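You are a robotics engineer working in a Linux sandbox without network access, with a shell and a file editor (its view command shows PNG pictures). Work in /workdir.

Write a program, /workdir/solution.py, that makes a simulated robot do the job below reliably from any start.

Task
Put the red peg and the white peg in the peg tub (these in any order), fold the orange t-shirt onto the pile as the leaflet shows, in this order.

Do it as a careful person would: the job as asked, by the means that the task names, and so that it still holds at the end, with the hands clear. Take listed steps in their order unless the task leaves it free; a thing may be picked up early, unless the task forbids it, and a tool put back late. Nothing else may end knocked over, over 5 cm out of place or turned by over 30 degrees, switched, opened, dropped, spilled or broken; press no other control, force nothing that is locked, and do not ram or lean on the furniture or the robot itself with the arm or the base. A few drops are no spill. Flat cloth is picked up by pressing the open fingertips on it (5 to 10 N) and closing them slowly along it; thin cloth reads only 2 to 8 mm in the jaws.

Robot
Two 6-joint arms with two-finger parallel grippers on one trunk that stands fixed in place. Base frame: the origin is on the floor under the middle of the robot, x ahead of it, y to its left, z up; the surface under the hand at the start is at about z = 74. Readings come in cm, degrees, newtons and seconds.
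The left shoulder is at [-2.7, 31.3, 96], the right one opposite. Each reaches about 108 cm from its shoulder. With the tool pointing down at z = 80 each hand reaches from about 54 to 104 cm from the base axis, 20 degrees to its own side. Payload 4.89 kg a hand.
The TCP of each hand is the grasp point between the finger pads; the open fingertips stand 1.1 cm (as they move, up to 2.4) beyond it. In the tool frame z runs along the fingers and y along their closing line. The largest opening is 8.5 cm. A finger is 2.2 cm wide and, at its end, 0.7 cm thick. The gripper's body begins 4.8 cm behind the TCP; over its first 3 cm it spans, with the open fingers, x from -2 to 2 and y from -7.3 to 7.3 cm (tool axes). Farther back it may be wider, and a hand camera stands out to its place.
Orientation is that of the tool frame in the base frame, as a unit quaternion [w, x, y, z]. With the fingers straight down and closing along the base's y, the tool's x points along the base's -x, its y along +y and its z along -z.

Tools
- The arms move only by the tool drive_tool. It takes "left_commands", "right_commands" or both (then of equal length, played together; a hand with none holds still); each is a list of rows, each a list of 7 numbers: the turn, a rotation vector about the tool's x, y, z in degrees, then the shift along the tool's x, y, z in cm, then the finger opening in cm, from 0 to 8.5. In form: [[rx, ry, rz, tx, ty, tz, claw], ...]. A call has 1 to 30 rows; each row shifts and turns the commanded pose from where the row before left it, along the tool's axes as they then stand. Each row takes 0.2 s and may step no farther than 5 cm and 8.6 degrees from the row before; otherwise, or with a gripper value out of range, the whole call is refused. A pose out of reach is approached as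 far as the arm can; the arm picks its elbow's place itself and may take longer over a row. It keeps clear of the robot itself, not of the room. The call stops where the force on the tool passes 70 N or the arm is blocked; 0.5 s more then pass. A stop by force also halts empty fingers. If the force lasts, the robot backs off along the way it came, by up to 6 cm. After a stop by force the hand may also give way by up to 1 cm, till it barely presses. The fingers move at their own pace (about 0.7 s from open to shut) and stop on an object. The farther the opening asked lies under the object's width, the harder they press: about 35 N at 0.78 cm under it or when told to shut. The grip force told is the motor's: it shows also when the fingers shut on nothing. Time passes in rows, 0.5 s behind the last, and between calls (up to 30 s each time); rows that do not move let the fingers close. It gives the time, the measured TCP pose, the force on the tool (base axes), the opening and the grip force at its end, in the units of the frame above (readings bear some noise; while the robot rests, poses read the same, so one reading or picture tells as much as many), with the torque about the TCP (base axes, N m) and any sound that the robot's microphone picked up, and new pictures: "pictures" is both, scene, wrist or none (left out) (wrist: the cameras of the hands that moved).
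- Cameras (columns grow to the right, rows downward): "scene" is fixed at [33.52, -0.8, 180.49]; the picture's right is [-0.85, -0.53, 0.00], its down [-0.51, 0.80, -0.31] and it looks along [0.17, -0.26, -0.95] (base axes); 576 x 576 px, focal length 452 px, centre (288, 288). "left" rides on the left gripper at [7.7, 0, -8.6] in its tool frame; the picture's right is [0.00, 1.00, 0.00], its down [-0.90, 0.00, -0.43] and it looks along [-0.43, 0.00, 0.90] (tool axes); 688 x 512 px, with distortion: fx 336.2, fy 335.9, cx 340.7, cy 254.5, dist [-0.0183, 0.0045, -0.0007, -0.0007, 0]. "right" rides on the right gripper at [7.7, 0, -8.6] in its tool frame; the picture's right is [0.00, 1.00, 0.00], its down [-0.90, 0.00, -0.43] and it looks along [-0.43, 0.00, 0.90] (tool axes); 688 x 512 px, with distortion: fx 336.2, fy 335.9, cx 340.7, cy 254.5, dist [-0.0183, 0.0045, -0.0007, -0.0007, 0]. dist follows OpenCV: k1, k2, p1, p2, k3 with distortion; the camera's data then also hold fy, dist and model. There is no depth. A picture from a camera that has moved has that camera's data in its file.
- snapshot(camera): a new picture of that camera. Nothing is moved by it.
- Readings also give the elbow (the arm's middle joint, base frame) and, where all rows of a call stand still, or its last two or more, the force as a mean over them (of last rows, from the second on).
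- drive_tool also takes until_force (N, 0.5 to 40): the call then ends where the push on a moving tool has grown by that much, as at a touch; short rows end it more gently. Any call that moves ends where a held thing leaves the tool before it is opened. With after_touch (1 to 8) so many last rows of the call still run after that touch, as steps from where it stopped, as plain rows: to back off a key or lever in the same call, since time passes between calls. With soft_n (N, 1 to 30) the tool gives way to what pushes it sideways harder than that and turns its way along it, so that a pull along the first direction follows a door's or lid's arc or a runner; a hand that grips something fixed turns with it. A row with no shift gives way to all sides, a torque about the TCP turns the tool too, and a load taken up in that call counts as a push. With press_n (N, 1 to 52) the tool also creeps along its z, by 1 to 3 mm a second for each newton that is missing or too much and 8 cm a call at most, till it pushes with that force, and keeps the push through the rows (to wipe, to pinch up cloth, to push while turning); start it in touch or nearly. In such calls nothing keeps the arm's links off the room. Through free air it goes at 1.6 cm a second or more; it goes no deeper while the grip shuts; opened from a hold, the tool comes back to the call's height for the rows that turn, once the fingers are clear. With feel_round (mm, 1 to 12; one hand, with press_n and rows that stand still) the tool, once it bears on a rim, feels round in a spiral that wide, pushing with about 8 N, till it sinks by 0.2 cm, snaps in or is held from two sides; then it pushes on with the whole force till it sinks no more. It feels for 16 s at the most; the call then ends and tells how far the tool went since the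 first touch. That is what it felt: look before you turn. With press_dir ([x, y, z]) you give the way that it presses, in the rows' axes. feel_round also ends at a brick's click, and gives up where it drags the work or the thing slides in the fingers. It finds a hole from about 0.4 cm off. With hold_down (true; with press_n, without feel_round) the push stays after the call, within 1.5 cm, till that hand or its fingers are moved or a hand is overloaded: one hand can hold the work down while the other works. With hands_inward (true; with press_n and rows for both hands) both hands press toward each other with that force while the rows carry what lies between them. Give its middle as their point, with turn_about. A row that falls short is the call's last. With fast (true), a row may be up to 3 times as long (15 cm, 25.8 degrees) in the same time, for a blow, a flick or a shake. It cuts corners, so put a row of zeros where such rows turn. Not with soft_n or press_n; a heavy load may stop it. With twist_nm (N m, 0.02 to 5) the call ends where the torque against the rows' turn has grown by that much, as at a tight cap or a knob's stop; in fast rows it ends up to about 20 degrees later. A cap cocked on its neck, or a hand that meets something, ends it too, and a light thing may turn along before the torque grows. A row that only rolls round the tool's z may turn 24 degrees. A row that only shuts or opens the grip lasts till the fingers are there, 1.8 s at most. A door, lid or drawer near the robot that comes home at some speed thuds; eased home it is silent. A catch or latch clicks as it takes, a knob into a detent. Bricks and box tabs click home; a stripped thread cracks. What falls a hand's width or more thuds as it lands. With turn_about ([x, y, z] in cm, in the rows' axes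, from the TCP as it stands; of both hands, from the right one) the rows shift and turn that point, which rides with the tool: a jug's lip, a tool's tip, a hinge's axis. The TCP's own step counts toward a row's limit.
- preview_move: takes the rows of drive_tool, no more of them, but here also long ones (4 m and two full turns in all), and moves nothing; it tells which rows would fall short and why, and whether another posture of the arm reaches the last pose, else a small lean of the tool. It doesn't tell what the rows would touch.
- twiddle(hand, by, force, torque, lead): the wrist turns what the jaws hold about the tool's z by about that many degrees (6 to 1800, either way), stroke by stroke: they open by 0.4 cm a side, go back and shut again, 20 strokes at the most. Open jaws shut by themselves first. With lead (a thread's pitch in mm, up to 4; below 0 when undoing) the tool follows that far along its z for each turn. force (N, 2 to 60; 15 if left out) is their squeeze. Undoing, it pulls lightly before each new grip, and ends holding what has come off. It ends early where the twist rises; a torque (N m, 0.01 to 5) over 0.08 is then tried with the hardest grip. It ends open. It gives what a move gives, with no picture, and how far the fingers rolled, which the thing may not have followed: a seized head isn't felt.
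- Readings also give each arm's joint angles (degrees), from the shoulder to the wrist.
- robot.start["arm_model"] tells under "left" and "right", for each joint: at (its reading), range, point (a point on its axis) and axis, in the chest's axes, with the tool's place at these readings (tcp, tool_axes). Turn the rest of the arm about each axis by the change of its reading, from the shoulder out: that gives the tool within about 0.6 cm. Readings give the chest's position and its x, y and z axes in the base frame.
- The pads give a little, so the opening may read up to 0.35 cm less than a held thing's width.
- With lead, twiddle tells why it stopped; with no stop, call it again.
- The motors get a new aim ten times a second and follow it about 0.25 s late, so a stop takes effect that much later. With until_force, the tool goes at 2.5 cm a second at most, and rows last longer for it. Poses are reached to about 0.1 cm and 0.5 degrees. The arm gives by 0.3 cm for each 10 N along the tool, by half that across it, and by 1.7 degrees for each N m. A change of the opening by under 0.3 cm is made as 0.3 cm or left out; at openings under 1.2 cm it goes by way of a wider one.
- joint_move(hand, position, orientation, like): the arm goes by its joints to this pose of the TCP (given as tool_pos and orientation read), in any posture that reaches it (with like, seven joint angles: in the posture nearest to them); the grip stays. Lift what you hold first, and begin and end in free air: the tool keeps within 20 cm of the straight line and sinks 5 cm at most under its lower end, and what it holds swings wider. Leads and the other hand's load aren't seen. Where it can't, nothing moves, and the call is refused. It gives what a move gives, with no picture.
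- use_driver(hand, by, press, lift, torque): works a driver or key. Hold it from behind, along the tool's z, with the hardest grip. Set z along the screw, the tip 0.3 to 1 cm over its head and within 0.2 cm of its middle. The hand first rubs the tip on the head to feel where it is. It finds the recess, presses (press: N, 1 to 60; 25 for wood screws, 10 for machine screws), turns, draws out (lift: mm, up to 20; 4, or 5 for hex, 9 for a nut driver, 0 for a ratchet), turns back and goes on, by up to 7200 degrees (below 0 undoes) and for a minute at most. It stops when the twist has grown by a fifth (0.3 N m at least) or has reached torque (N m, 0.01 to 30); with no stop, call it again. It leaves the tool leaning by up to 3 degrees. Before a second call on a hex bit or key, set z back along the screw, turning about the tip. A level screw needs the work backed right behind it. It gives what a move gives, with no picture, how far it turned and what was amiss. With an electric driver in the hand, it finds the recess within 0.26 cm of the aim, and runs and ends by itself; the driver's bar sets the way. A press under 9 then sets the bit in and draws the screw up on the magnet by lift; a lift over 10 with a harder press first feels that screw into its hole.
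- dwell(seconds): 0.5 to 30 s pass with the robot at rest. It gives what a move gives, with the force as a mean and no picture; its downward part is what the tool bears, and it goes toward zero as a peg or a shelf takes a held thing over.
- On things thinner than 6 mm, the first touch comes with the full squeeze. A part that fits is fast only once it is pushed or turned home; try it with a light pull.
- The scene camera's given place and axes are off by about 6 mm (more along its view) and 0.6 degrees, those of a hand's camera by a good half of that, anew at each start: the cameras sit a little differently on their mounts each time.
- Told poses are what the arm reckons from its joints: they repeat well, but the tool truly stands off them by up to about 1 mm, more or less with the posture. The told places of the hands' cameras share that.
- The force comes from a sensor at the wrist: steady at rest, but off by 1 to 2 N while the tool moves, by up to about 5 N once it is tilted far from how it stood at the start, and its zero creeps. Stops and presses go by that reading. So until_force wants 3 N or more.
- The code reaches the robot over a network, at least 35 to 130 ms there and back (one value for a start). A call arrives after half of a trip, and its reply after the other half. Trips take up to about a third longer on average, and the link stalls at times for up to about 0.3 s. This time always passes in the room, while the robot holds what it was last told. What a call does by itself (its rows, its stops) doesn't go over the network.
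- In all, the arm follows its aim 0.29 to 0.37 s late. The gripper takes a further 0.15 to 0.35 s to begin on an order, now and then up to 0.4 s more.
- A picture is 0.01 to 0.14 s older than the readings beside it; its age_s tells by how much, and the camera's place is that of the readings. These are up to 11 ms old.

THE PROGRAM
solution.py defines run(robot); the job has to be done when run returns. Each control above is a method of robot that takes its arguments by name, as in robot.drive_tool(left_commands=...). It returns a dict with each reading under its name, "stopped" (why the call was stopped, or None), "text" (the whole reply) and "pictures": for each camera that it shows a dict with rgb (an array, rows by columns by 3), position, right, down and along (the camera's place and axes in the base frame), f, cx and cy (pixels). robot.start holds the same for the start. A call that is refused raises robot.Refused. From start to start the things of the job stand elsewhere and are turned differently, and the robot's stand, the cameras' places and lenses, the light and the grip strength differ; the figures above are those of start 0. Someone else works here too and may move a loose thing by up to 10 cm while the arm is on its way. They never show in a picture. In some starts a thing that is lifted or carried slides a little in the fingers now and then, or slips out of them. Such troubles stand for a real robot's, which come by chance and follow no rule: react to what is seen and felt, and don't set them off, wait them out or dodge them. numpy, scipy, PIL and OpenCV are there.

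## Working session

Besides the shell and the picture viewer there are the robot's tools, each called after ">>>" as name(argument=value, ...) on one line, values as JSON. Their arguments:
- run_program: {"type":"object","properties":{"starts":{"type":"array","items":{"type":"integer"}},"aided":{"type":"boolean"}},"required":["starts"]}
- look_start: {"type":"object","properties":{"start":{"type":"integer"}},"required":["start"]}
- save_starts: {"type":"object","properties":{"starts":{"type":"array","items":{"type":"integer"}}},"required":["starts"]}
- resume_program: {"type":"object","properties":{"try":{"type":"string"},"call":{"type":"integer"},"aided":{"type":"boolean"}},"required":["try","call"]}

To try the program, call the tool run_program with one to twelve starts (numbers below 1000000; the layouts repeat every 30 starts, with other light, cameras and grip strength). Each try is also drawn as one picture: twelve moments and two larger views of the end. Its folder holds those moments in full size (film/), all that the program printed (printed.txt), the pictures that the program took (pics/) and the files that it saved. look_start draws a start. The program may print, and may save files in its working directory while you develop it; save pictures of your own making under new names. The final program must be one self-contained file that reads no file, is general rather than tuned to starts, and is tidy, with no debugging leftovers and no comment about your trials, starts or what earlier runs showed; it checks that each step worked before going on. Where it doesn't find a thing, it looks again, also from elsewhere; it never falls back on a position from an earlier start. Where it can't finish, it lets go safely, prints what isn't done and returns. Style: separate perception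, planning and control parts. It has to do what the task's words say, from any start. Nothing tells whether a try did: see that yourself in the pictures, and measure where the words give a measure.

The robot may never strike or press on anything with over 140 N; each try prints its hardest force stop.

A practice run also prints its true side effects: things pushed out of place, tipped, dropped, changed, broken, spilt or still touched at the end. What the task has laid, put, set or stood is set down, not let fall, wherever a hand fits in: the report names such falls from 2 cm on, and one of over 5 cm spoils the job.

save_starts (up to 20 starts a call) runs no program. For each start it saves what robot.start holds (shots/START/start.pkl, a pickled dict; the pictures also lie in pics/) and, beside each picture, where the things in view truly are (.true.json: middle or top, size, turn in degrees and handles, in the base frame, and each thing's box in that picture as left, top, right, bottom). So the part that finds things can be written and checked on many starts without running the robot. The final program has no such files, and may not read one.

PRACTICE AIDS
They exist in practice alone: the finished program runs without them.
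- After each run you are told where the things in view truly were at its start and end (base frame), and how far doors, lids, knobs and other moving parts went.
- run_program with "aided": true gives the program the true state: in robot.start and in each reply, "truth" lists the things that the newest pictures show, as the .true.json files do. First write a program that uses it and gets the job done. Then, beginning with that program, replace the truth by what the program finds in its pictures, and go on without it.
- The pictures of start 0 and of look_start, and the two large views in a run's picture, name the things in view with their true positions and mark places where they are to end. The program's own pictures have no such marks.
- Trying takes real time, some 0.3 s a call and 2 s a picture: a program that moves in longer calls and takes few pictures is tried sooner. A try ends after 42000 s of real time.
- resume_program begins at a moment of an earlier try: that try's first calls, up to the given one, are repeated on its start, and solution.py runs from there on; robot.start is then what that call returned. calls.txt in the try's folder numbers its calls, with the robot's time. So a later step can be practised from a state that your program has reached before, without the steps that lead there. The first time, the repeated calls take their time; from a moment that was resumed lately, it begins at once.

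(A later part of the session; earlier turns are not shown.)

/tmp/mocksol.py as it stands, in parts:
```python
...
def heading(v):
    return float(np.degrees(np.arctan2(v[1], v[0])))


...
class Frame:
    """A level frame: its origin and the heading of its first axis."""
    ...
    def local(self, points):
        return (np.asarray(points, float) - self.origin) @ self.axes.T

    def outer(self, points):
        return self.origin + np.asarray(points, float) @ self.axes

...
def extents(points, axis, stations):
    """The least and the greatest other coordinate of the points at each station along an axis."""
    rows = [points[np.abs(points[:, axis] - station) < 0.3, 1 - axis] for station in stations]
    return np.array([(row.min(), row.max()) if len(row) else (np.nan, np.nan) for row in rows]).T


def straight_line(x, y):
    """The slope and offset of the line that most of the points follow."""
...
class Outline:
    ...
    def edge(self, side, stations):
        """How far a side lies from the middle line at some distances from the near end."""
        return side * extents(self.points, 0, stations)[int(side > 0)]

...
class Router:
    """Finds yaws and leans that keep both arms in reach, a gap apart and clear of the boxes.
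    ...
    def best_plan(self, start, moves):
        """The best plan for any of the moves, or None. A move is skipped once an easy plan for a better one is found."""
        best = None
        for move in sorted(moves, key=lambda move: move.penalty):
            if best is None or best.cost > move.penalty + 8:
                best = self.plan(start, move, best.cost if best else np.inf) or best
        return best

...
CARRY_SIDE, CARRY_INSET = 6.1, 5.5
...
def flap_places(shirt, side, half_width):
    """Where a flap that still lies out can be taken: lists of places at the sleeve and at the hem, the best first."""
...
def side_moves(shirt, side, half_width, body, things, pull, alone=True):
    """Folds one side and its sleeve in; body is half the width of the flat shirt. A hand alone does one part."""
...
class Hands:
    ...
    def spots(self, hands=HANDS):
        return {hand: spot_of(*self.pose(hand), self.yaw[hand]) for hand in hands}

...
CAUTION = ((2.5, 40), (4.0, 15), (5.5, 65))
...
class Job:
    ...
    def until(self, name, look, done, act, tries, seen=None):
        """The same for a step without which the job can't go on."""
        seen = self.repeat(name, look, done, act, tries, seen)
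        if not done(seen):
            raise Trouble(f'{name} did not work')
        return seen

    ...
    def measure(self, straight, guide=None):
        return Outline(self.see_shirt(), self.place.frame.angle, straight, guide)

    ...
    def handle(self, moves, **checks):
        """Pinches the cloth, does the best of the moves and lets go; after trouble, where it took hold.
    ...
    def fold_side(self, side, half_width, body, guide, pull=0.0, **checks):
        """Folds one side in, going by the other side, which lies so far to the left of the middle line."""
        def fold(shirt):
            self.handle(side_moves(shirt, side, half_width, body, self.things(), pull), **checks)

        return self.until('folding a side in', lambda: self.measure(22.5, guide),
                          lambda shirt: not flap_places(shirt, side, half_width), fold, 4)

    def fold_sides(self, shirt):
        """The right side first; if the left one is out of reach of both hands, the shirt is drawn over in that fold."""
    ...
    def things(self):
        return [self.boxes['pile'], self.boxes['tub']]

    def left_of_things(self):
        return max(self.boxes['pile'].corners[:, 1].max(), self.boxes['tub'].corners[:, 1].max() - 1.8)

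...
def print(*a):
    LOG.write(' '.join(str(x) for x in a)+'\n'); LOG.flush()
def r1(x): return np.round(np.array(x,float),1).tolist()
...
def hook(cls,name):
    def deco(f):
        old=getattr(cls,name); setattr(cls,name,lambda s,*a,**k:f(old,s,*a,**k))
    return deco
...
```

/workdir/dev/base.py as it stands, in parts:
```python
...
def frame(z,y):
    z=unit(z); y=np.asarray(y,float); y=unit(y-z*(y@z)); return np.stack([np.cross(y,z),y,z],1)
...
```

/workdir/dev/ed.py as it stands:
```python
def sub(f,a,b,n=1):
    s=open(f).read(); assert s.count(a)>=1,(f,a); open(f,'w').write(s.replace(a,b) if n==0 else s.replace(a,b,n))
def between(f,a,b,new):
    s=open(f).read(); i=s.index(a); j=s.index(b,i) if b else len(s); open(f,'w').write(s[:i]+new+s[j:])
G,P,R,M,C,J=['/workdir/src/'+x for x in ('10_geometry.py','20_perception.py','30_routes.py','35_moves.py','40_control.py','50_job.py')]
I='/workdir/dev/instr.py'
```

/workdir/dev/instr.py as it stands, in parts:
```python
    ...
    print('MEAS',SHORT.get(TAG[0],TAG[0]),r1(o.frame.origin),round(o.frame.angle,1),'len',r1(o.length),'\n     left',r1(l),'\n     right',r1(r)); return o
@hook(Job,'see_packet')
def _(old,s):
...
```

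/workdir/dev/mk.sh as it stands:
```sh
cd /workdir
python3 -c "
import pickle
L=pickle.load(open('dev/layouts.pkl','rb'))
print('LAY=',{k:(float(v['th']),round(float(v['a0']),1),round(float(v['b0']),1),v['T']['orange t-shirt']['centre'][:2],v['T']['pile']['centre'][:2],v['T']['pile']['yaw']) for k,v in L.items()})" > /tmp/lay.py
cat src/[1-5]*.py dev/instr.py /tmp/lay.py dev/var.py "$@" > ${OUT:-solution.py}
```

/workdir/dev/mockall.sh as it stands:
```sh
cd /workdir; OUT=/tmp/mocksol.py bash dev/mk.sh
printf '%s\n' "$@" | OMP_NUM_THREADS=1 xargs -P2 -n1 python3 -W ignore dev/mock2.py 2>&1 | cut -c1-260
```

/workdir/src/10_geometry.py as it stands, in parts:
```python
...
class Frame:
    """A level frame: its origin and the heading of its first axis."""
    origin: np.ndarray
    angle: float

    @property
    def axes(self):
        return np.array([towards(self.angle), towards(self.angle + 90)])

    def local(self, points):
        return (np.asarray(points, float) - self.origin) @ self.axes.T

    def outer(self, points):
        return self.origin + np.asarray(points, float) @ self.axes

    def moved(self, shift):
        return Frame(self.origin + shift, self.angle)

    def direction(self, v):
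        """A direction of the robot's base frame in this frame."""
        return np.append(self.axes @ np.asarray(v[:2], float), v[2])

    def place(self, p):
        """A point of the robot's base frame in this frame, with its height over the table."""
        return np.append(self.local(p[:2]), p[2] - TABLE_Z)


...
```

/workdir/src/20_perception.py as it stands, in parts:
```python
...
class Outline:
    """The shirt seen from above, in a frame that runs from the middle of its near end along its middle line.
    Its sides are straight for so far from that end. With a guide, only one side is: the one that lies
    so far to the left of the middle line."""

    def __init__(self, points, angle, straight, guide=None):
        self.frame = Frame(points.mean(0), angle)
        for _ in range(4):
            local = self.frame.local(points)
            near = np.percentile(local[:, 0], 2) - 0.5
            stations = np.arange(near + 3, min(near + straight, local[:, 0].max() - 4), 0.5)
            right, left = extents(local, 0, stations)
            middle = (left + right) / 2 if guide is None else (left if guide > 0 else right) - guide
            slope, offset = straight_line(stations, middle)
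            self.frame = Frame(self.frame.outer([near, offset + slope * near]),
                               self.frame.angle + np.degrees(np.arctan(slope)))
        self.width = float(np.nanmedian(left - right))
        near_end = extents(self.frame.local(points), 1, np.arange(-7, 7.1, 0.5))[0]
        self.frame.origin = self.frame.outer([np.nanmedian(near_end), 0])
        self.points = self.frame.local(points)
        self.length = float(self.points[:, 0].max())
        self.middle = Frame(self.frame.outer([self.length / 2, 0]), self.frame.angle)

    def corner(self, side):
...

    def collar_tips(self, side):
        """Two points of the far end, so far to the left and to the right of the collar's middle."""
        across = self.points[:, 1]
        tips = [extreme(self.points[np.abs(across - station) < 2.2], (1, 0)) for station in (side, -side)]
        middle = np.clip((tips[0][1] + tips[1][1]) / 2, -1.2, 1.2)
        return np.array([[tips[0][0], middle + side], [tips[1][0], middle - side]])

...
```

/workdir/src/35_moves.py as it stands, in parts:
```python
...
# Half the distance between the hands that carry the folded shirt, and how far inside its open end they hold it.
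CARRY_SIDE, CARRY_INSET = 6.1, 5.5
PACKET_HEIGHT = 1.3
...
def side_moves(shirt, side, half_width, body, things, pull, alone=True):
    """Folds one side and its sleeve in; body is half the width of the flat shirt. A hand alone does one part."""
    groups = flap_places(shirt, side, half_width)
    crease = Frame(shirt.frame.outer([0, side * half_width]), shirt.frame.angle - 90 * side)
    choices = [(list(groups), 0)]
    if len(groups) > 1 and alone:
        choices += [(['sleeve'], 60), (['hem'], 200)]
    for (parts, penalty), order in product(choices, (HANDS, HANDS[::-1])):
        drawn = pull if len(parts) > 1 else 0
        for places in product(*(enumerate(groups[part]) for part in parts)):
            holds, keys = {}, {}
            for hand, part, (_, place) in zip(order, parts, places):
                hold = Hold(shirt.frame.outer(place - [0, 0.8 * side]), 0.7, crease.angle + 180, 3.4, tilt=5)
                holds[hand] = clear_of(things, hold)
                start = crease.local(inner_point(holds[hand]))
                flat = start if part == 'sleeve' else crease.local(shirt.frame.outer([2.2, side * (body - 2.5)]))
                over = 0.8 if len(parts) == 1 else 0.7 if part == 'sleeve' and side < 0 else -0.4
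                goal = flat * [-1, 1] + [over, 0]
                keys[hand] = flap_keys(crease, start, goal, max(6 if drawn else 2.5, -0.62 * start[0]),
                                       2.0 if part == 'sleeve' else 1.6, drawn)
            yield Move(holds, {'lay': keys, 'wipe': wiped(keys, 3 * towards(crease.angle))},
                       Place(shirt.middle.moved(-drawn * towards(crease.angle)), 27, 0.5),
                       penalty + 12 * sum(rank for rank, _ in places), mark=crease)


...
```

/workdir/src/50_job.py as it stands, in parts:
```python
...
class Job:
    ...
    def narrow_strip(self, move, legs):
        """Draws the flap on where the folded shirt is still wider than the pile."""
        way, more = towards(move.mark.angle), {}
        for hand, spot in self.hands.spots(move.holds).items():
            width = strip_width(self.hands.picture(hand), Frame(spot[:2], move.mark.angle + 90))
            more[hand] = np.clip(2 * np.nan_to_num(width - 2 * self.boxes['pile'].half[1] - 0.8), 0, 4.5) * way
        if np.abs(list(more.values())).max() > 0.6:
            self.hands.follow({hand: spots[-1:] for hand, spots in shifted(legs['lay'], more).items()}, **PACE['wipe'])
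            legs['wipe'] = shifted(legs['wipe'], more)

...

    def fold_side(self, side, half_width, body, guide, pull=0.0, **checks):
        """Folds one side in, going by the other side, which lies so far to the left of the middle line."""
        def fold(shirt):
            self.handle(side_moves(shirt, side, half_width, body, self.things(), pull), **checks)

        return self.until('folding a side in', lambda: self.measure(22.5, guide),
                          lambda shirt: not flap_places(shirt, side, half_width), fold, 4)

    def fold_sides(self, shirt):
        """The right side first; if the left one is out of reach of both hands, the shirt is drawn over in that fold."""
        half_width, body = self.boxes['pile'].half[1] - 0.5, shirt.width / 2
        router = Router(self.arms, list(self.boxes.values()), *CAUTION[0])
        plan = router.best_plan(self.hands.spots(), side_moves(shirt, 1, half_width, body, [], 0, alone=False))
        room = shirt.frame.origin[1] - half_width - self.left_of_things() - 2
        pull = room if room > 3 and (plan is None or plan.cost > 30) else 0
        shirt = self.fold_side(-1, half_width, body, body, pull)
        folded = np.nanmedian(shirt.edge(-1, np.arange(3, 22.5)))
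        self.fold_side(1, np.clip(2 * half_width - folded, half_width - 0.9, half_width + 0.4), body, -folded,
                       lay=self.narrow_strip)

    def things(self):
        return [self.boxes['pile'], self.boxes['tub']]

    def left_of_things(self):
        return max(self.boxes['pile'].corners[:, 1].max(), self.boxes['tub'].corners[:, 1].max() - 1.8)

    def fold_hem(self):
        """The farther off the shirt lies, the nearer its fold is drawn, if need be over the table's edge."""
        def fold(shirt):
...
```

```bash
cd /workdir; cat > /tmp/e3.py <<'E'
from ed import *
sub(P,"""With a guide, only one side is: the one that lies
    so far to the left of the middle line.\"\"\"""","""With a guide, only one side is: the one that follows
    this line (slope, offset) in the frame.\"\"\"""")
sub(P,"middle = (left + right) / 2 if guide is None else (left if guide > 0 else right) - guide",
"""if guide is None:
                middle = (left + right) / 2
            else:
                middle = (left if guide[1] > 0 else right) - np.polyval(guide, stations - near)""")
sub(P,"""        self.middle = Frame(self.frame.outer([self.length / 2, 0]), self.frame.angle)
""","""
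    @property
    def middle(self):
        return Frame(self.frame.outer([self.length / 2, 0]), self.frame.angle)

    def head_for_neck(self):
        \"\"\"Turns the frame towards the neck, which lies between the middle line and the middle of the collar's tips.\"\"\"
        stations = np.arange(-9, 9.1, 0.25)
        far = np.nan_to_num(extents(self.points, 1, stations)[1], nan=self.length - 4)
        middles, halves = np.meshgrid(np.arange(-2.5, 2.6, 0.1), np.arange(3.9, 4.9, 0.3))
        peaks = 0
        for side in (1, -1):
            inside, tip, outside = (np.interp(middles + side * (halves + step), stations, far) for step in (-2, 0, 1.6))
            peaks = peaks + tip - (inside + np.maximum(outside, tip - 1.6)) / 2
        neck = 0.55 * np.average(middles, weights=np.exp(6 * (peaks - peaks.max()))) - 0.2
        turn = heading([self.length, neck])
        self.frame, self.points = Frame(self.frame.origin, self.frame.angle + turn), Frame(0, turn).local(self.points)
        return self
""")
sub(P,"    def collar_tips(",'''    def side_line(self, side):
        stations = np.arange(3, 22.5, 0.5)
        return straight_line(stations, side * self.edge(side, stations))

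    def collar_tips(''')
between(J,"    def fold_side(","    def things(",'''    def fold_sides(self, shirt):
        """The right side first; if the left one is out of reach of both hands, the shirt is drawn over in that fold.
        Each fold is measured by the other side."""
        def fold(side, half_width, pull, see, seen, **checks):
            def act(now):
                self.handle(side_moves(now, side, half_width, body, self.things(), pull), **checks)

            return self.until('folding a side in', see, lambda now: not flap_places(now, side, half_width), act, 4, seen)

        half, body = self.boxes['pile'].half[1] - 0.5, shirt.width / 2
        router = Router(self.arms, list(self.boxes.values()), *CAUTION[0])
        plan = router.best_plan(self.hands.spots(), side_moves(shirt, 1, half, body, [], 0, alone=False))
        room = shirt.frame.origin[1] - half - self.left_of_things() - 2
        shirt = fold(-1, half, room if room > 3 and (plan is None or plan.cost > 30) else 0,
                     lambda: self.measure(22.5, (0, body)).head_for_neck(), shirt.head_for_neck())
        crease = shirt.side_line(-1)
        fold(1, half + np.clip(half + np.polyval(crease, 20), -1.2, 1.2) / 2, 0, lambda: self.measure(22.5, crease), shirt,
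             lay=self.narrow_strip)

''')
sub(J,"np.clip(2 * np.nan_to_num(width - 2 * self.boxes['pile'].half[1] - 0.8), 0, 4.5)","np.clip(1.4 * np.nan_to_num(width - 2 * self.boxes['pile'].half[1] - 1), 0, 4.5)")
sub(M,"0.7 if part == 'sleeve' and side < 0","1.0 if part == 'sleeve' and side < 0")
sub(M,"CARRY_SIDE, CARRY_INSET = 6.1, 5.5","CARRY_SIDE, CARRY_INSET = 6.1, 5.6")
sub(I,"@hook(Job,'see_packet')",'''@hook(Outline,'head_for_neck')
def _(old,s):
    a=s.frame.angle; o=old(s); print('NECK',r1(o.frame.origin),round(o.frame.angle,1),'turn',round(o.frame.angle-a,1)); return o
@hook(Job,'see_packet')''')
E
dev/py /tmp/e3.py; V="dict(fo='1.5')" bash dev/mockall.sh 0 13 17 29 | grep -v "STRIP\|NECK"
```

```text
13 t 275 cpu 101 peg:10.9/6.2 peg:5.6 s1:0.6 s2:18.1 s2:8.8 s3:8.0 s3:8.8 s4:5.4 s5:NONE(42.7s) s5:34.0 s5:25.9 s5:39.9 s5:24.7 s5:46.2 s5:34.6 s5:45.8 s5:15.4 s5:49.7 s5:34.9 s5:25.9 s5:33.6 s5:33.6 
     FOLD [13.9, 13.8] 89.5 offset 1.5 each [] 
     FOLD [13.9, 13.8] 89.5 offset 1.5 each [] 
     FOLD [13.9, 13.8] 89.5 offset 1.5 each [] 
     FOLD [3.9, -10.4] 4.2 offset 1.5 each [] 
     FOLD [3.9, -10.4] 4.2 offset 1.5 each [] 
     FOLD [3.9, -10.4] 4.2 offset 1.5 each []
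0 t 279 cpu 148 peg:0.5 peg:2.1 s1:2.6 s2:6.5 s2:3.6 s3:3.9 s3:3.6 s4:9.7 s5:NONE(86.2s) s5:24.3 s5:28.4 s5:32.6 s5:12.2 s5:19.3 s5:29.4 s5:33.4 s5:12.2 s5:22.6 s5:16.7 s5:16.7 s5:22.4 s5:22.4 
     FOLD [29.9, 27.8] 89.5 offset 1.5 each [] 
     FOLD [29.9, 27.8] 89.5 offset 1.5 each [] 
     FOLD [29.9, 27.8] 89.5 offset 1.5 each [] 
     FOLD [4.3, -10.2] 4.3 offset 1.5 each [] 
     FOLD [4.3, -10.2] 4.3 offset 1.5 each [] 
     FOLD [4.3, -10.2] 4.3 offset 1.5 each []
  layout 29 turning the shirt over t 228.0 gap [0.5 4.  1. ] [(np.float64(73.3), 92), (np.float64(69.8), 41)]
29 t 240 cpu 54 peg:0.1 peg:0.2 s1:8.1 s2:55.8 s2:NONE s3:5.0 s3:58.1(8.8s) s4:6.3 s5:41.6(10.2s) s5:41.6(10.1s) 
     FOLD [2.9, -10.5] 3.8 offset 1.5 each [] 
     FOLD [2.9, -10.5] 3.8 offset 1.5 each [] 
     FOLD [2.9, -10.5] 3.8 offset 1.5 each []
17 t 257 cpu 174 peg:0.3 peg:0.2 s1:2.6 s2:24.7 s2:NONE(19.5s) s3:3.3 s3:5.0 s4:20.0 s5:48.2(41.3s) s5:48.4(17.6s) s5:41.6(10.5s) s5:42.2(10.2s) s5:27.2 s5:18.6 s5:20.9 s5:23.7 s5:48.2(40.8s) 
     FOLD [2.2, -10.3] 2.9 offset 1.5 each [] 
     FOLD [2.2, -10.3] 2.9 offset 1.5 each [] 
     FOLD [2.2, -10.3] 2.9 offset 1.5 each []
```

```bash
cd /workdir; cp -r src old/src_016; bash dev/mk.sh; python3 -c "compile(open('solution.py').read(),'s','exec')"; (nohup bash dev/mockall.sh $(seq 0 29) > /tmp/mockall.txt 2>&1 &)
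```

```text
(no output)
```

>>> run_program(starts=[243,245,246,248,249,254,256,258,260,262,263,267], aided=true)

```text
start 243: the program ran to its end; ended at 376 s after 221 calls; force stops 0; side effects: small tee is still touched; picture: runs/016_start243/film.png
truly, at the start (base frame, cm): red peg middle [61.7, -6.3, 79.0], turned -116.0 degrees; peg tub top [84.9, -23.1, 74.4], turned -109.0 degrees; white peg middle [64.9, -12.7, 79.0], turned -136.0 degrees; orange t-shirt middle [93.6, 15.5, 77.2], its own corners (two of the hem, then the upper outer ends) [[99.8, 10.7, 74.1], [93.8, 14.8, 74.1], [96.3, 26.2, 74.1], [92.7, 6.1, 74.1]], the middle of its top edge [88.7, 22.8, 74.5], 21% lying open; folded blue t-shirt middle [62.8, -9.7, 77.1], turned -127.0 degrees; folded blue t-shirt middle [64.3, -9.8, 75.0], turned -130.0 degrees; peg tub middle [84.9, -23.1, 76.5], turned -109.0 degrees
truly, at the end (base frame, cm): red peg middle [83.5, -22.8, 75.2], turned -109.0 degrees; peg tub top [84.9, -23.1, 74.4], turned -109.0 degrees; white peg middle [86.7, -23.8, 75.2], turned -110.0 degrees; orange t-shirt middle [57.5, -4.7, 78.4], its own corners (two of the hem, then the upper outer ends) [[47.1, -8.2, 74.2], [59.0, -16.5, 78.6], [56.1, -8.1, 78.4], [65.9, -7.3, 78.8]], the middle of its top edge [62.6, -13.3, 79.7], 27% lying open; folded blue t-shirt middle [62.7, -9.5, 77.1], turned -126.0 degrees; folded blue t-shirt middle [64.3, -9.6, 75.0], turned -129.0 degrees; peg tub middle [84.9, -23.1, 76.5], turned -109.0 degrees

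start 245: the program ran to its end; ended at 386 s after 230 calls; force stops 0; side effects: small tee is still touched; picture: runs/016_start245/film.png
truly, at the start (base frame, cm): red peg middle [63.1, -22.5, 79.0], turned -74.0 degrees; peg tub top [90.1, -18.5, 74.4], turned -88.0 degrees; white peg middle [69.8, -25.0, 79.0], turned -94.0 degrees; orange t-shirt middle [68.0, 11.7, 77.2], its own corners (two of the hem, then the upper outer ends) [[76.0, 11.5, 74.1], [68.7, 11.3, 74.1], [64.0, 21.9, 74.1], [72.8, 3.6, 74.1]], the middle of its top edge [59.9, 14.7, 74.5], 20% lying open; folded blue t-shirt middle [66.3, -24.2, 77.1], turned -85.0 degrees; folded blue t-shirt middle [67.5, -23.5, 75.0], turned -87.0 degrees
truly, at the end (base frame, cm): red peg middle [87.9, -18.5, 75.2], turned -87.0 degrees; peg tub top [90.3, -18.5, 74.4], turned -88.0 degrees; white peg middle [91.4, -18.5, 75.2], turned -88.0 degrees; orange t-shirt middle [62.7, 6.4, 75.4], its own corners (two of the hem, then the upper outer ends) [[68.4, -2.3, 76.4], [60.7, -4.4, 76.4], [64.9, 7.6, 74.5], [63.5, 9.4, 76.0]], the middle of its top edge [64.3, -2.4, 76.3], 26% lying open; folded blue t-shirt middle [67.5, -23.5, 75.0], turned -87.0 degrees; folded blue t-shirt middle [66.3, -24.2, 77.1], turned -85.0 degrees; peg tub middle [90.3, -18.5, 76.5], turned -88.0 degrees

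start 246: the program ran to its end; ended at 391 s after 230 calls; force stops 0; side effects: none; picture: runs/016_start246/film.png
truly, at the start (base frame, cm): red peg middle [38.3, -30.2, 79.0], turned -78.0 degrees; peg tub top [67.5, -28.8, 74.4], turned -97.0 degrees; white peg middle [44.8, -33.2, 79.0], turned -98.0 degrees; orange t-shirt middle [41.5, 5.4, 77.2], its own corners (two of the hem, then the upper outer ends) [[49.4, 4.8, 74.1], [42.1, 5.0, 74.1], [37.9, 15.8, 74.1], [45.9, -2.9, 74.1]], the middle of its top edge [33.5, 8.8, 74.5], 20% lying open; peg tub middle [67.5, -28.8, 76.5], turned -97.0 degrees; folded blue t-shirt middle [41.3, -32.1, 77.1], turned -89.0 degrees; folded blue t-shirt middle [42.3, -31.7, 75.0], turned -91.0 degrees; leaflet middle [90.2, 7.8, 87.3], turned -95.0 degrees
truly, at the end (base frame, cm): red peg middle [66.0, -25.6, 75.2], turned -96.0 degrees; peg tub top [67.4, -27.7, 74.4], turned -98.0 degrees; white peg middle [69.4, -26.1, 75.2], turned -101.0 degrees; orange t-shirt middle [41.3, 2.1, 75.4], its own corners (two of the hem, then the upper outer ends) [[50.5, -2.7, 75.9], [50.4, 5.1, 76.5], [43.6, 1.8, 76.1], [41.6, 0.8, 75.1]], the middle of its top edge [53.6, 2.7, 74.2], 28% lying open; peg tub middle [67.4, -27.7, 76.5], turned -98.0 degrees; folded blue t-shirt middle [42.3, -31.7, 75.0], turned -91.0 degrees; folded blue t-shirt middle [41.3, -32.1, 77.1], turned -89.0 degrees; leaflet middle [90.2, 7.8, 87.3], turned -95.0 degrees

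start 248: the program ran to its end; ended at 369 s after 223 calls; force stops 0; side effects: none; picture: runs/016_start248/film.png
truly, at the start (base frame, cm): red peg middle [58.7, -17.2, 79.0], turned -75.0 degrees; peg tub top [86.9, -18.8, 74.4], turned -75.0 degrees; white peg middle [65.3, -19.9, 79.0], turned -95.0 degrees; orange t-shirt middle [62.6, 14.4, 77.2], its own corners (two of the hem, then the upper outer ends) [[70.3, 16.5, 74.1], [63.3, 14.2, 74.1], [55.7, 23.0, 74.1], [69.6, 8.1, 74.1]], the middle of its top edge [53.9, 14.9, 74.5], 21% lying open; folded blue t-shirt middle [61.8, -19.0, 77.1], turned -86.0 degrees; folded blue t-shirt middle [63.0, -18.3, 75.0], turned -88.0 degrees; peg tub middle [86.9, -18.8, 76.5], turned -75.0 degrees
truly, at the end (base frame, cm): red peg middle [85.4, -19.6, 75.2], turned -76.0 degrees; peg tub top [86.9, -19.0, 74.4], turned -75.0 degrees; white peg middle [88.8, -18.8, 75.2], turned -78.0 degrees; orange t-shirt middle [60.7, -18.9, 79.4], its own corners (two of the hem, then the upper outer ends) [[69.6, -15.0, 79.1], [70.2, -21.3, 79.2], [61.3, -15.3, 79.7], [58.0, -17.9, 80.3]], the middle of its top edge [72.3, -18.1, 78.3], 27% lying open

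start 249: the program ran to its end; ended at 333 s after 198 calls; force stops 0; side effects: none; picture: runs/016_start249/film.png
truly, at the start (base frame, cm): red peg middle [59.5, -1.1, 79.0], turned -124.0 degrees; peg tub top [75.2, -22.0, 74.4], turned -150.0 degrees; white peg middle [61.8, -7.9, 79.0], turned -144.0 degrees; orange t-shirt middle [89.7, 19.2, 77.2], its own corners (two of the hem, then the upper outer ends) [[97.0, 15.9, 74.1], [90.2, 18.6, 74.1], [89.9, 30.2, 74.1], [91.1, 9.8, 74.1]], the middle of its top edge [83.3, 25.1, 74.5], 20% lying open; folded blue t-shirt middle [60.1, -4.6, 77.1], turned -135.0 degrees; folded blue t-shirt middle [61.1, -5.1, 75.0], turned -138.0 degrees; peg tub middle [75.2, -22.0, 76.5], turned -150.0 degrees
truly, at the end (base frame, cm): red peg middle [74.9, -20.8, 75.2], turned -152.0 degrees; peg tub top [75.2, -22.0, 74.4], turned -150.0 degrees; white peg middle [76.6, -23.7, 75.2], turned -152.0 degrees; orange t-shirt middle [59.3, -3.7, 79.4], its own corners (two of the hem, then the upper outer ends) [[67.5, -5.4, 79.5], [61.6, -17.8, 78.9], [62.2, -0.8, 78.9], [59.9, -1.4, 80.0]], the middle of its top edge [66.2, -11.4, 79.3], 29% lying open

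start 254: the program ran to its end; ended at 403 s after 224 calls; force stops 0; side effects: none; picture: runs/016_start254/film.png
truly, at the start (base frame, cm): red peg middle [52.8, -10.4, 79.0], turned -73.0 degrees; peg tub top [81.4, -9.5, 74.4], turned -118.0 degrees; white peg middle [59.5, -12.8, 79.0], turned -93.0 degrees; orange t-shirt middle [57.0, 19.2, 77.2], its own corners (two of the hem, then the upper outer ends) [[64.5, 16.7, 74.1], [57.5, 18.7, 74.1], [56.0, 30.2, 74.1], [59.2, 10.1, 74.1]], the middle of its top edge [50.0, 24.5, 74.5], 20% lying open; folded blue t-shirt middle [55.9, -12.1, 77.1], turned -84.0 degrees; folded blue t-shirt middle [57.1, -11.2, 75.0], turned -86.0 degrees; peg tub middle [81.4, -9.5, 76.5], turned -118.0 degrees
truly, at the end (base frame, cm): red peg middle [79.9, -9.0, 75.2], turned -120.0 degrees; peg tub top [81.5, -9.6, 74.4], turned -119.0 degrees; white peg middle [83.1, -10.2, 75.2], turned -122.0 degrees; orange t-shirt middle [52.6, -11.4, 79.6], its own corners (two of the hem, then the upper outer ends) [[63.7, -7.2, 79.9], [63.5, -15.4, 81.1], [55.2, -9.1, 79.4], [51.5, -14.2, 80.2]], the middle of its top edge [50.4, -14.7, 81.3], 28% lying open; folded blue t-shirt middle [55.9, -12.1, 77.1], turned -84.0 degrees; folded blue t-shirt middle [57.1, -11.2, 75.0], turned -86.0 degrees; peg tub middle [81.5, -9.6, 76.5], turned -119.0 degrees

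start 256: the program ran to its end; ended at 353 s after 195 calls; force stops 0; side effects: none; picture: runs/016_start256/film.png
truly, at the start (base frame, cm): red peg middle [38.0, -17.4, 79.0], turned -79.0 degrees; peg tub top [63.6, -15.8, 74.4], turned -96.0 degrees; white peg middle [44.4, -20.5, 79.0], turned -99.0 degrees; orange t-shirt middle [42.2, 24.6, 77.2], its own corners (two of the hem, then the upper outer ends) [[50.0, 23.2, 74.1], [42.8, 24.1, 74.1], [39.6, 35.3, 74.1], [45.8, 15.8, 74.1]], the middle of its top edge [34.5, 28.7, 74.5], 21% lying open; peg tub middle [63.6, -15.8, 76.5], turned -96.0 degrees; folded blue t-shirt middle [40.9, -19.4, 77.1], turned -89.0 degrees; folded blue t-shirt middle [41.9, -19.1, 75.0], turned -92.0 degrees
truly, at the end (base frame, cm): red peg middle [62.2, -15.5, 75.2], turned -95.0 degrees; peg tub top [63.7, -15.9, 74.4], turned -96.0 degrees; white peg middle [65.6, -15.6, 75.2], turned -95.0 degrees; orange t-shirt middle [39.3, -19.0, 79.6], its own corners (two of the hem, then the upper outer ends) [[48.8, -15.0, 80.6], [49.3, -24.4, 80.8], [41.5, -14.3, 79.1], [38.9, -16.1, 79.9]], the middle of its top edge [49.2, -18.4, 80.1], 25% lying open

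start 258: the program ran to its end; ended at 358 s after 190 calls; force stops 0; side effects: none; picture: runs/016_start258/film.png
truly, at the start (base frame, cm): red peg middle [67.1, -1.3, 79.0], turned -130.0 degrees; peg tub top [84.1, -19.7, 74.4], turned -136.0 degrees; white peg middle [68.7, -8.3, 79.0], turned -150.0 degrees; orange t-shirt middle [95.8, 18.0, 77.2], its own corners (two of the hem, then the upper outer ends) [[103.1, 14.9, 74.1], [96.3, 17.4, 74.1], [95.8, 29.1, 74.1], [97.3, 8.7, 74.1]], the middle of its top edge [89.3, 23.8, 74.5], 20% lying open; peg tub middle [84.1, -19.7, 76.5], turned -136.0 degrees; folded blue t-shirt middle [67.4, -4.9, 77.1], turned -141.0 degrees; folded blue t-shirt middle [67.9, -5.8, 75.0], turned -144.0 degrees
truly, at the end (base frame, cm): red peg middle [83.2, -18.7, 75.2], turned -136.0 degrees; peg tub top [84.1, -19.7, 74.4], turned -136.0 degrees; white peg middle [85.8, -21.1, 75.2], turned -135.0 degrees; orange t-shirt middle [67.0, -2.3, 79.8], its own corners (two of the hem, then the upper outer ends) [[75.1, -5.1, 79.0], [65.7, -15.1, 80.1], [71.7, -0.1, 79.0], [69.2, -0.9, 79.7]], the middle of its top edge [71.9, -11.2, 79.6], 26% lying open

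start 260: the program ran to its end; ended at 404 s after 231 calls; force stops 0; side effects: none; picture: runs/016_start260/film.png
truly, at the start (base frame, cm): red peg middle [37.6, -63.2, 79.0], turned -71.0 degrees; peg tub top [67.8, -68.1, 74.4], turned -65.0 degrees; white peg middle [44.4, -65.4, 79.0], turned -91.0 degrees; orange t-shirt middle [39.2, -33.9, 77.2], its own corners (two of the hem, then the upper outer ends) [[46.9, -36.0, 74.1], [39.7, -34.4, 74.1], [37.8, -23.0, 74.1], [41.9, -42.9, 74.1]], the middle of its top edge [32.0, -29.0, 74.5], 20% lying open; folded blue t-shirt middle [40.8, -64.8, 77.1], turned -82.0 degrees; folded blue t-shirt middle [41.9, -63.8, 75.0], turned -85.0 degrees
truly, at the end (base frame, cm): red peg middle [65.9, -69.1, 75.2], turned -63.0 degrees; white peg middle [69.0, -67.5, 75.2], turned -64.0 degrees; orange t-shirt middle [40.3, -64.0, 79.5], its own corners (two of the hem, then the upper outer ends) [[51.1, -58.7, 79.5], [48.0, -66.2, 80.2], [41.9, -62.3, 79.4], [39.9, -60.3, 79.7]], the middle of its top edge [51.0, -64.2, 78.3], 27% lying open; folded blue t-shirt middle [40.8, -64.8, 77.1], turned -82.0 degrees; folded blue t-shirt middle [41.9, -63.8, 75.0], turned -85.0 degrees; peg tub middle [67.8, -68.1, 76.5], turned -65.0 degrees; leaflet middle [89.8, -34.2, 87.3], turned -87.0 degrees

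start 262: the program ran to its end; ended at 350 s after 214 calls; force stops 0; side effects: none; picture: runs/016_start262/film.png
truly, at the start (base frame, cm): red peg middle [43.5, -39.0, 79.0], turned -77.0 degrees; peg tub top [70.9, -44.2, 74.4], turned -103.0 degrees; white peg middle [50.1, -41.9, 79.0], turned -97.0 degrees; orange t-shirt middle [45.6, -2.9, 77.2], its own corners (two of the hem, then the upper outer ends) [[53.5, -2.6, 74.1], [46.3, -3.3, 74.1], [40.8, 7.0, 74.1], [50.9, -10.7, 74.1]], the middle of its top edge [37.2, -0.5, 74.5], 21% lying open; folded blue t-shirt middle [46.6, -40.9, 77.1], turned -87.0 degrees; folded blue t-shirt middle [47.6, -40.4, 75.0], turned -90.0 degrees; peg tub middle [70.9, -44.2, 76.5], turned -103.0 degrees
truly, at the end (base frame, cm): red peg middle [69.6, -43.4, 75.2], turned -106.0 degrees; peg tub top [70.9, -44.2, 74.4], turned -103.0 degrees; white peg middle [73.0, -44.4, 75.2], turned -102.0 degrees; orange t-shirt middle [43.5, -40.8, 79.5], its own corners (two of the hem, then the upper outer ends) [[55.2, -35.1, 79.1], [53.7, -43.5, 79.7], [44.1, -39.8, 79.3], [43.1, -44.2, 80.7]], the middle of its top edge [51.7, -39.9, 80.9], 28% lying open; folded blue t-shirt middle [46.6, -40.9, 77.1], turned -87.0 degrees; folded blue t-shirt middle [47.6, -40.4, 75.0], turned -90.0 degrees; peg tub middle [70.9, -44.2, 76.5], turned -103.0 degrees

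start 263: the program ran to its end; ended at 399 s after 228 calls; force stops 0; side effects: small tee is still touched; picture: runs/016_start263/film.png
truly, at the start (base frame, cm): red peg middle [51.5, -1.9, 79.0], turned -125.0 degrees; peg tub top [74.8, -17.9, 74.4], turned -122.0 degrees; white peg middle [53.7, -8.7, 79.0], turned -145.0 degrees; orange t-shirt middle [84.9, 28.8, 77.2], its own corners (two of the hem, then the upper outer ends) [[91.3, 24.1, 74.1], [85.2, 28.1, 74.1], [87.5, 39.6, 74.1], [84.2, 19.4, 74.1]], the middle of its top edge [80.0, 36.0, 74.5], 21% lying open; folded blue t-shirt middle [52.1, -5.4, 77.1], turned -136.0 degrees; peg tub middle [74.8, -17.9, 76.5], turned -122.0 degrees; folded blue t-shirt middle [53.0, -5.9, 75.0], turned -138.0 degrees
truly, at the end (base frame, cm): red peg middle [73.2, -17.1, 75.2], turned -119.0 degrees; white peg middle [76.2, -18.4, 75.2], turned -120.0 degrees; orange t-shirt middle [50.8, -3.8, 79.5], its own corners (two of the hem, then the upper outer ends) [[60.5, -7.8, 79.1], [54.6, -15.3, 80.3], [54.4, -2.7, 79.8], [51.5, -5.2, 79.8]], the middle of its top edge [56.7, -12.5, 79.2], 28% lying open; folded blue t-shirt middle [52.1, -5.4, 77.1], turned -136.0 degrees; folded blue t-shirt middle [53.0, -5.9, 75.0], turned -138.0 degrees; peg tub middle [74.7, -18.1, 76.5], turned -122.0 degrees
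truly, parts that move: white pizza box right lid wing turns from 90 (shut) to 0 (open) degrees: 0 at the start, 0 to 0 on the way, 0 at the end; white pizza box lid flap turns from 90 (shut) to 0 (open) degrees: 0 at the start, 0 to 0 on the way, 0 at the end; white pizza box lid turns from 90 (shut) to 0 (open) degrees: 0 at the start, 0 to 0 on the way, 0 at the end; white pizza box left lid wing turns from 90 (shut) to 0 (open) degrees: 0 at the start, 0 to 0 on the way, 0 at the end

start 267: the program ran to its end; ended at 395 s after 236 calls; force stops 0; side effects: none; picture: runs/016_start267/film.png
truly, at the start (base frame, cm): red peg middle [63.4, -20.5, 79.0], turned -83.0 degrees; peg tub top [89.6, -21.3, 74.4], turned -83.0 degrees; white peg middle [69.6, -24.0, 79.0], turned -103.0 degrees; orange t-shirt middle [68.5, 11.1, 77.2], its own corners (two of the hem, then the upper outer ends) [[76.4, 10.3, 74.1], [69.1, 10.7, 74.1], [65.1, 21.6, 74.1], [72.7, 2.7, 74.1]], the middle of its top edge [60.5, 14.7, 74.5], 21% lying open; folded blue t-shirt middle [66.2, -22.7, 77.1], turned -93.0 degrees; folded blue t-shirt middle [67.2, -22.7, 75.0], turned -96.0 degrees; peg tub middle [89.6, -21.3, 76.5], turned -83.0 degrees
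truly, at the end (base frame, cm): red peg middle [87.5, -21.9, 75.2], turned -83.0 degrees; peg tub top [89.7, -21.5, 74.4], turned -83.0 degrees; white peg middle [90.9, -21.5, 75.2], turned -84.0 degrees; orange t-shirt middle [62.9, -23.0, 79.6], its own corners (two of the hem, then the upper outer ends) [[73.2, -19.4, 79.4], [73.3, -27.4, 79.3], [65.5, -19.3, 79.4], [63.4, -26.1, 79.7]], the middle of its top edge [66.8, -24.9, 79.6], 26% lying open; folded blue t-shirt middle [66.2, -22.7, 77.1], turned -93.0 degrees; folded blue t-shirt middle [67.2, -22.7, 75.0], turned -96.0 degrees; peg tub middle [89.7, -21.5, 76.5], turned -83.0 degrees
```

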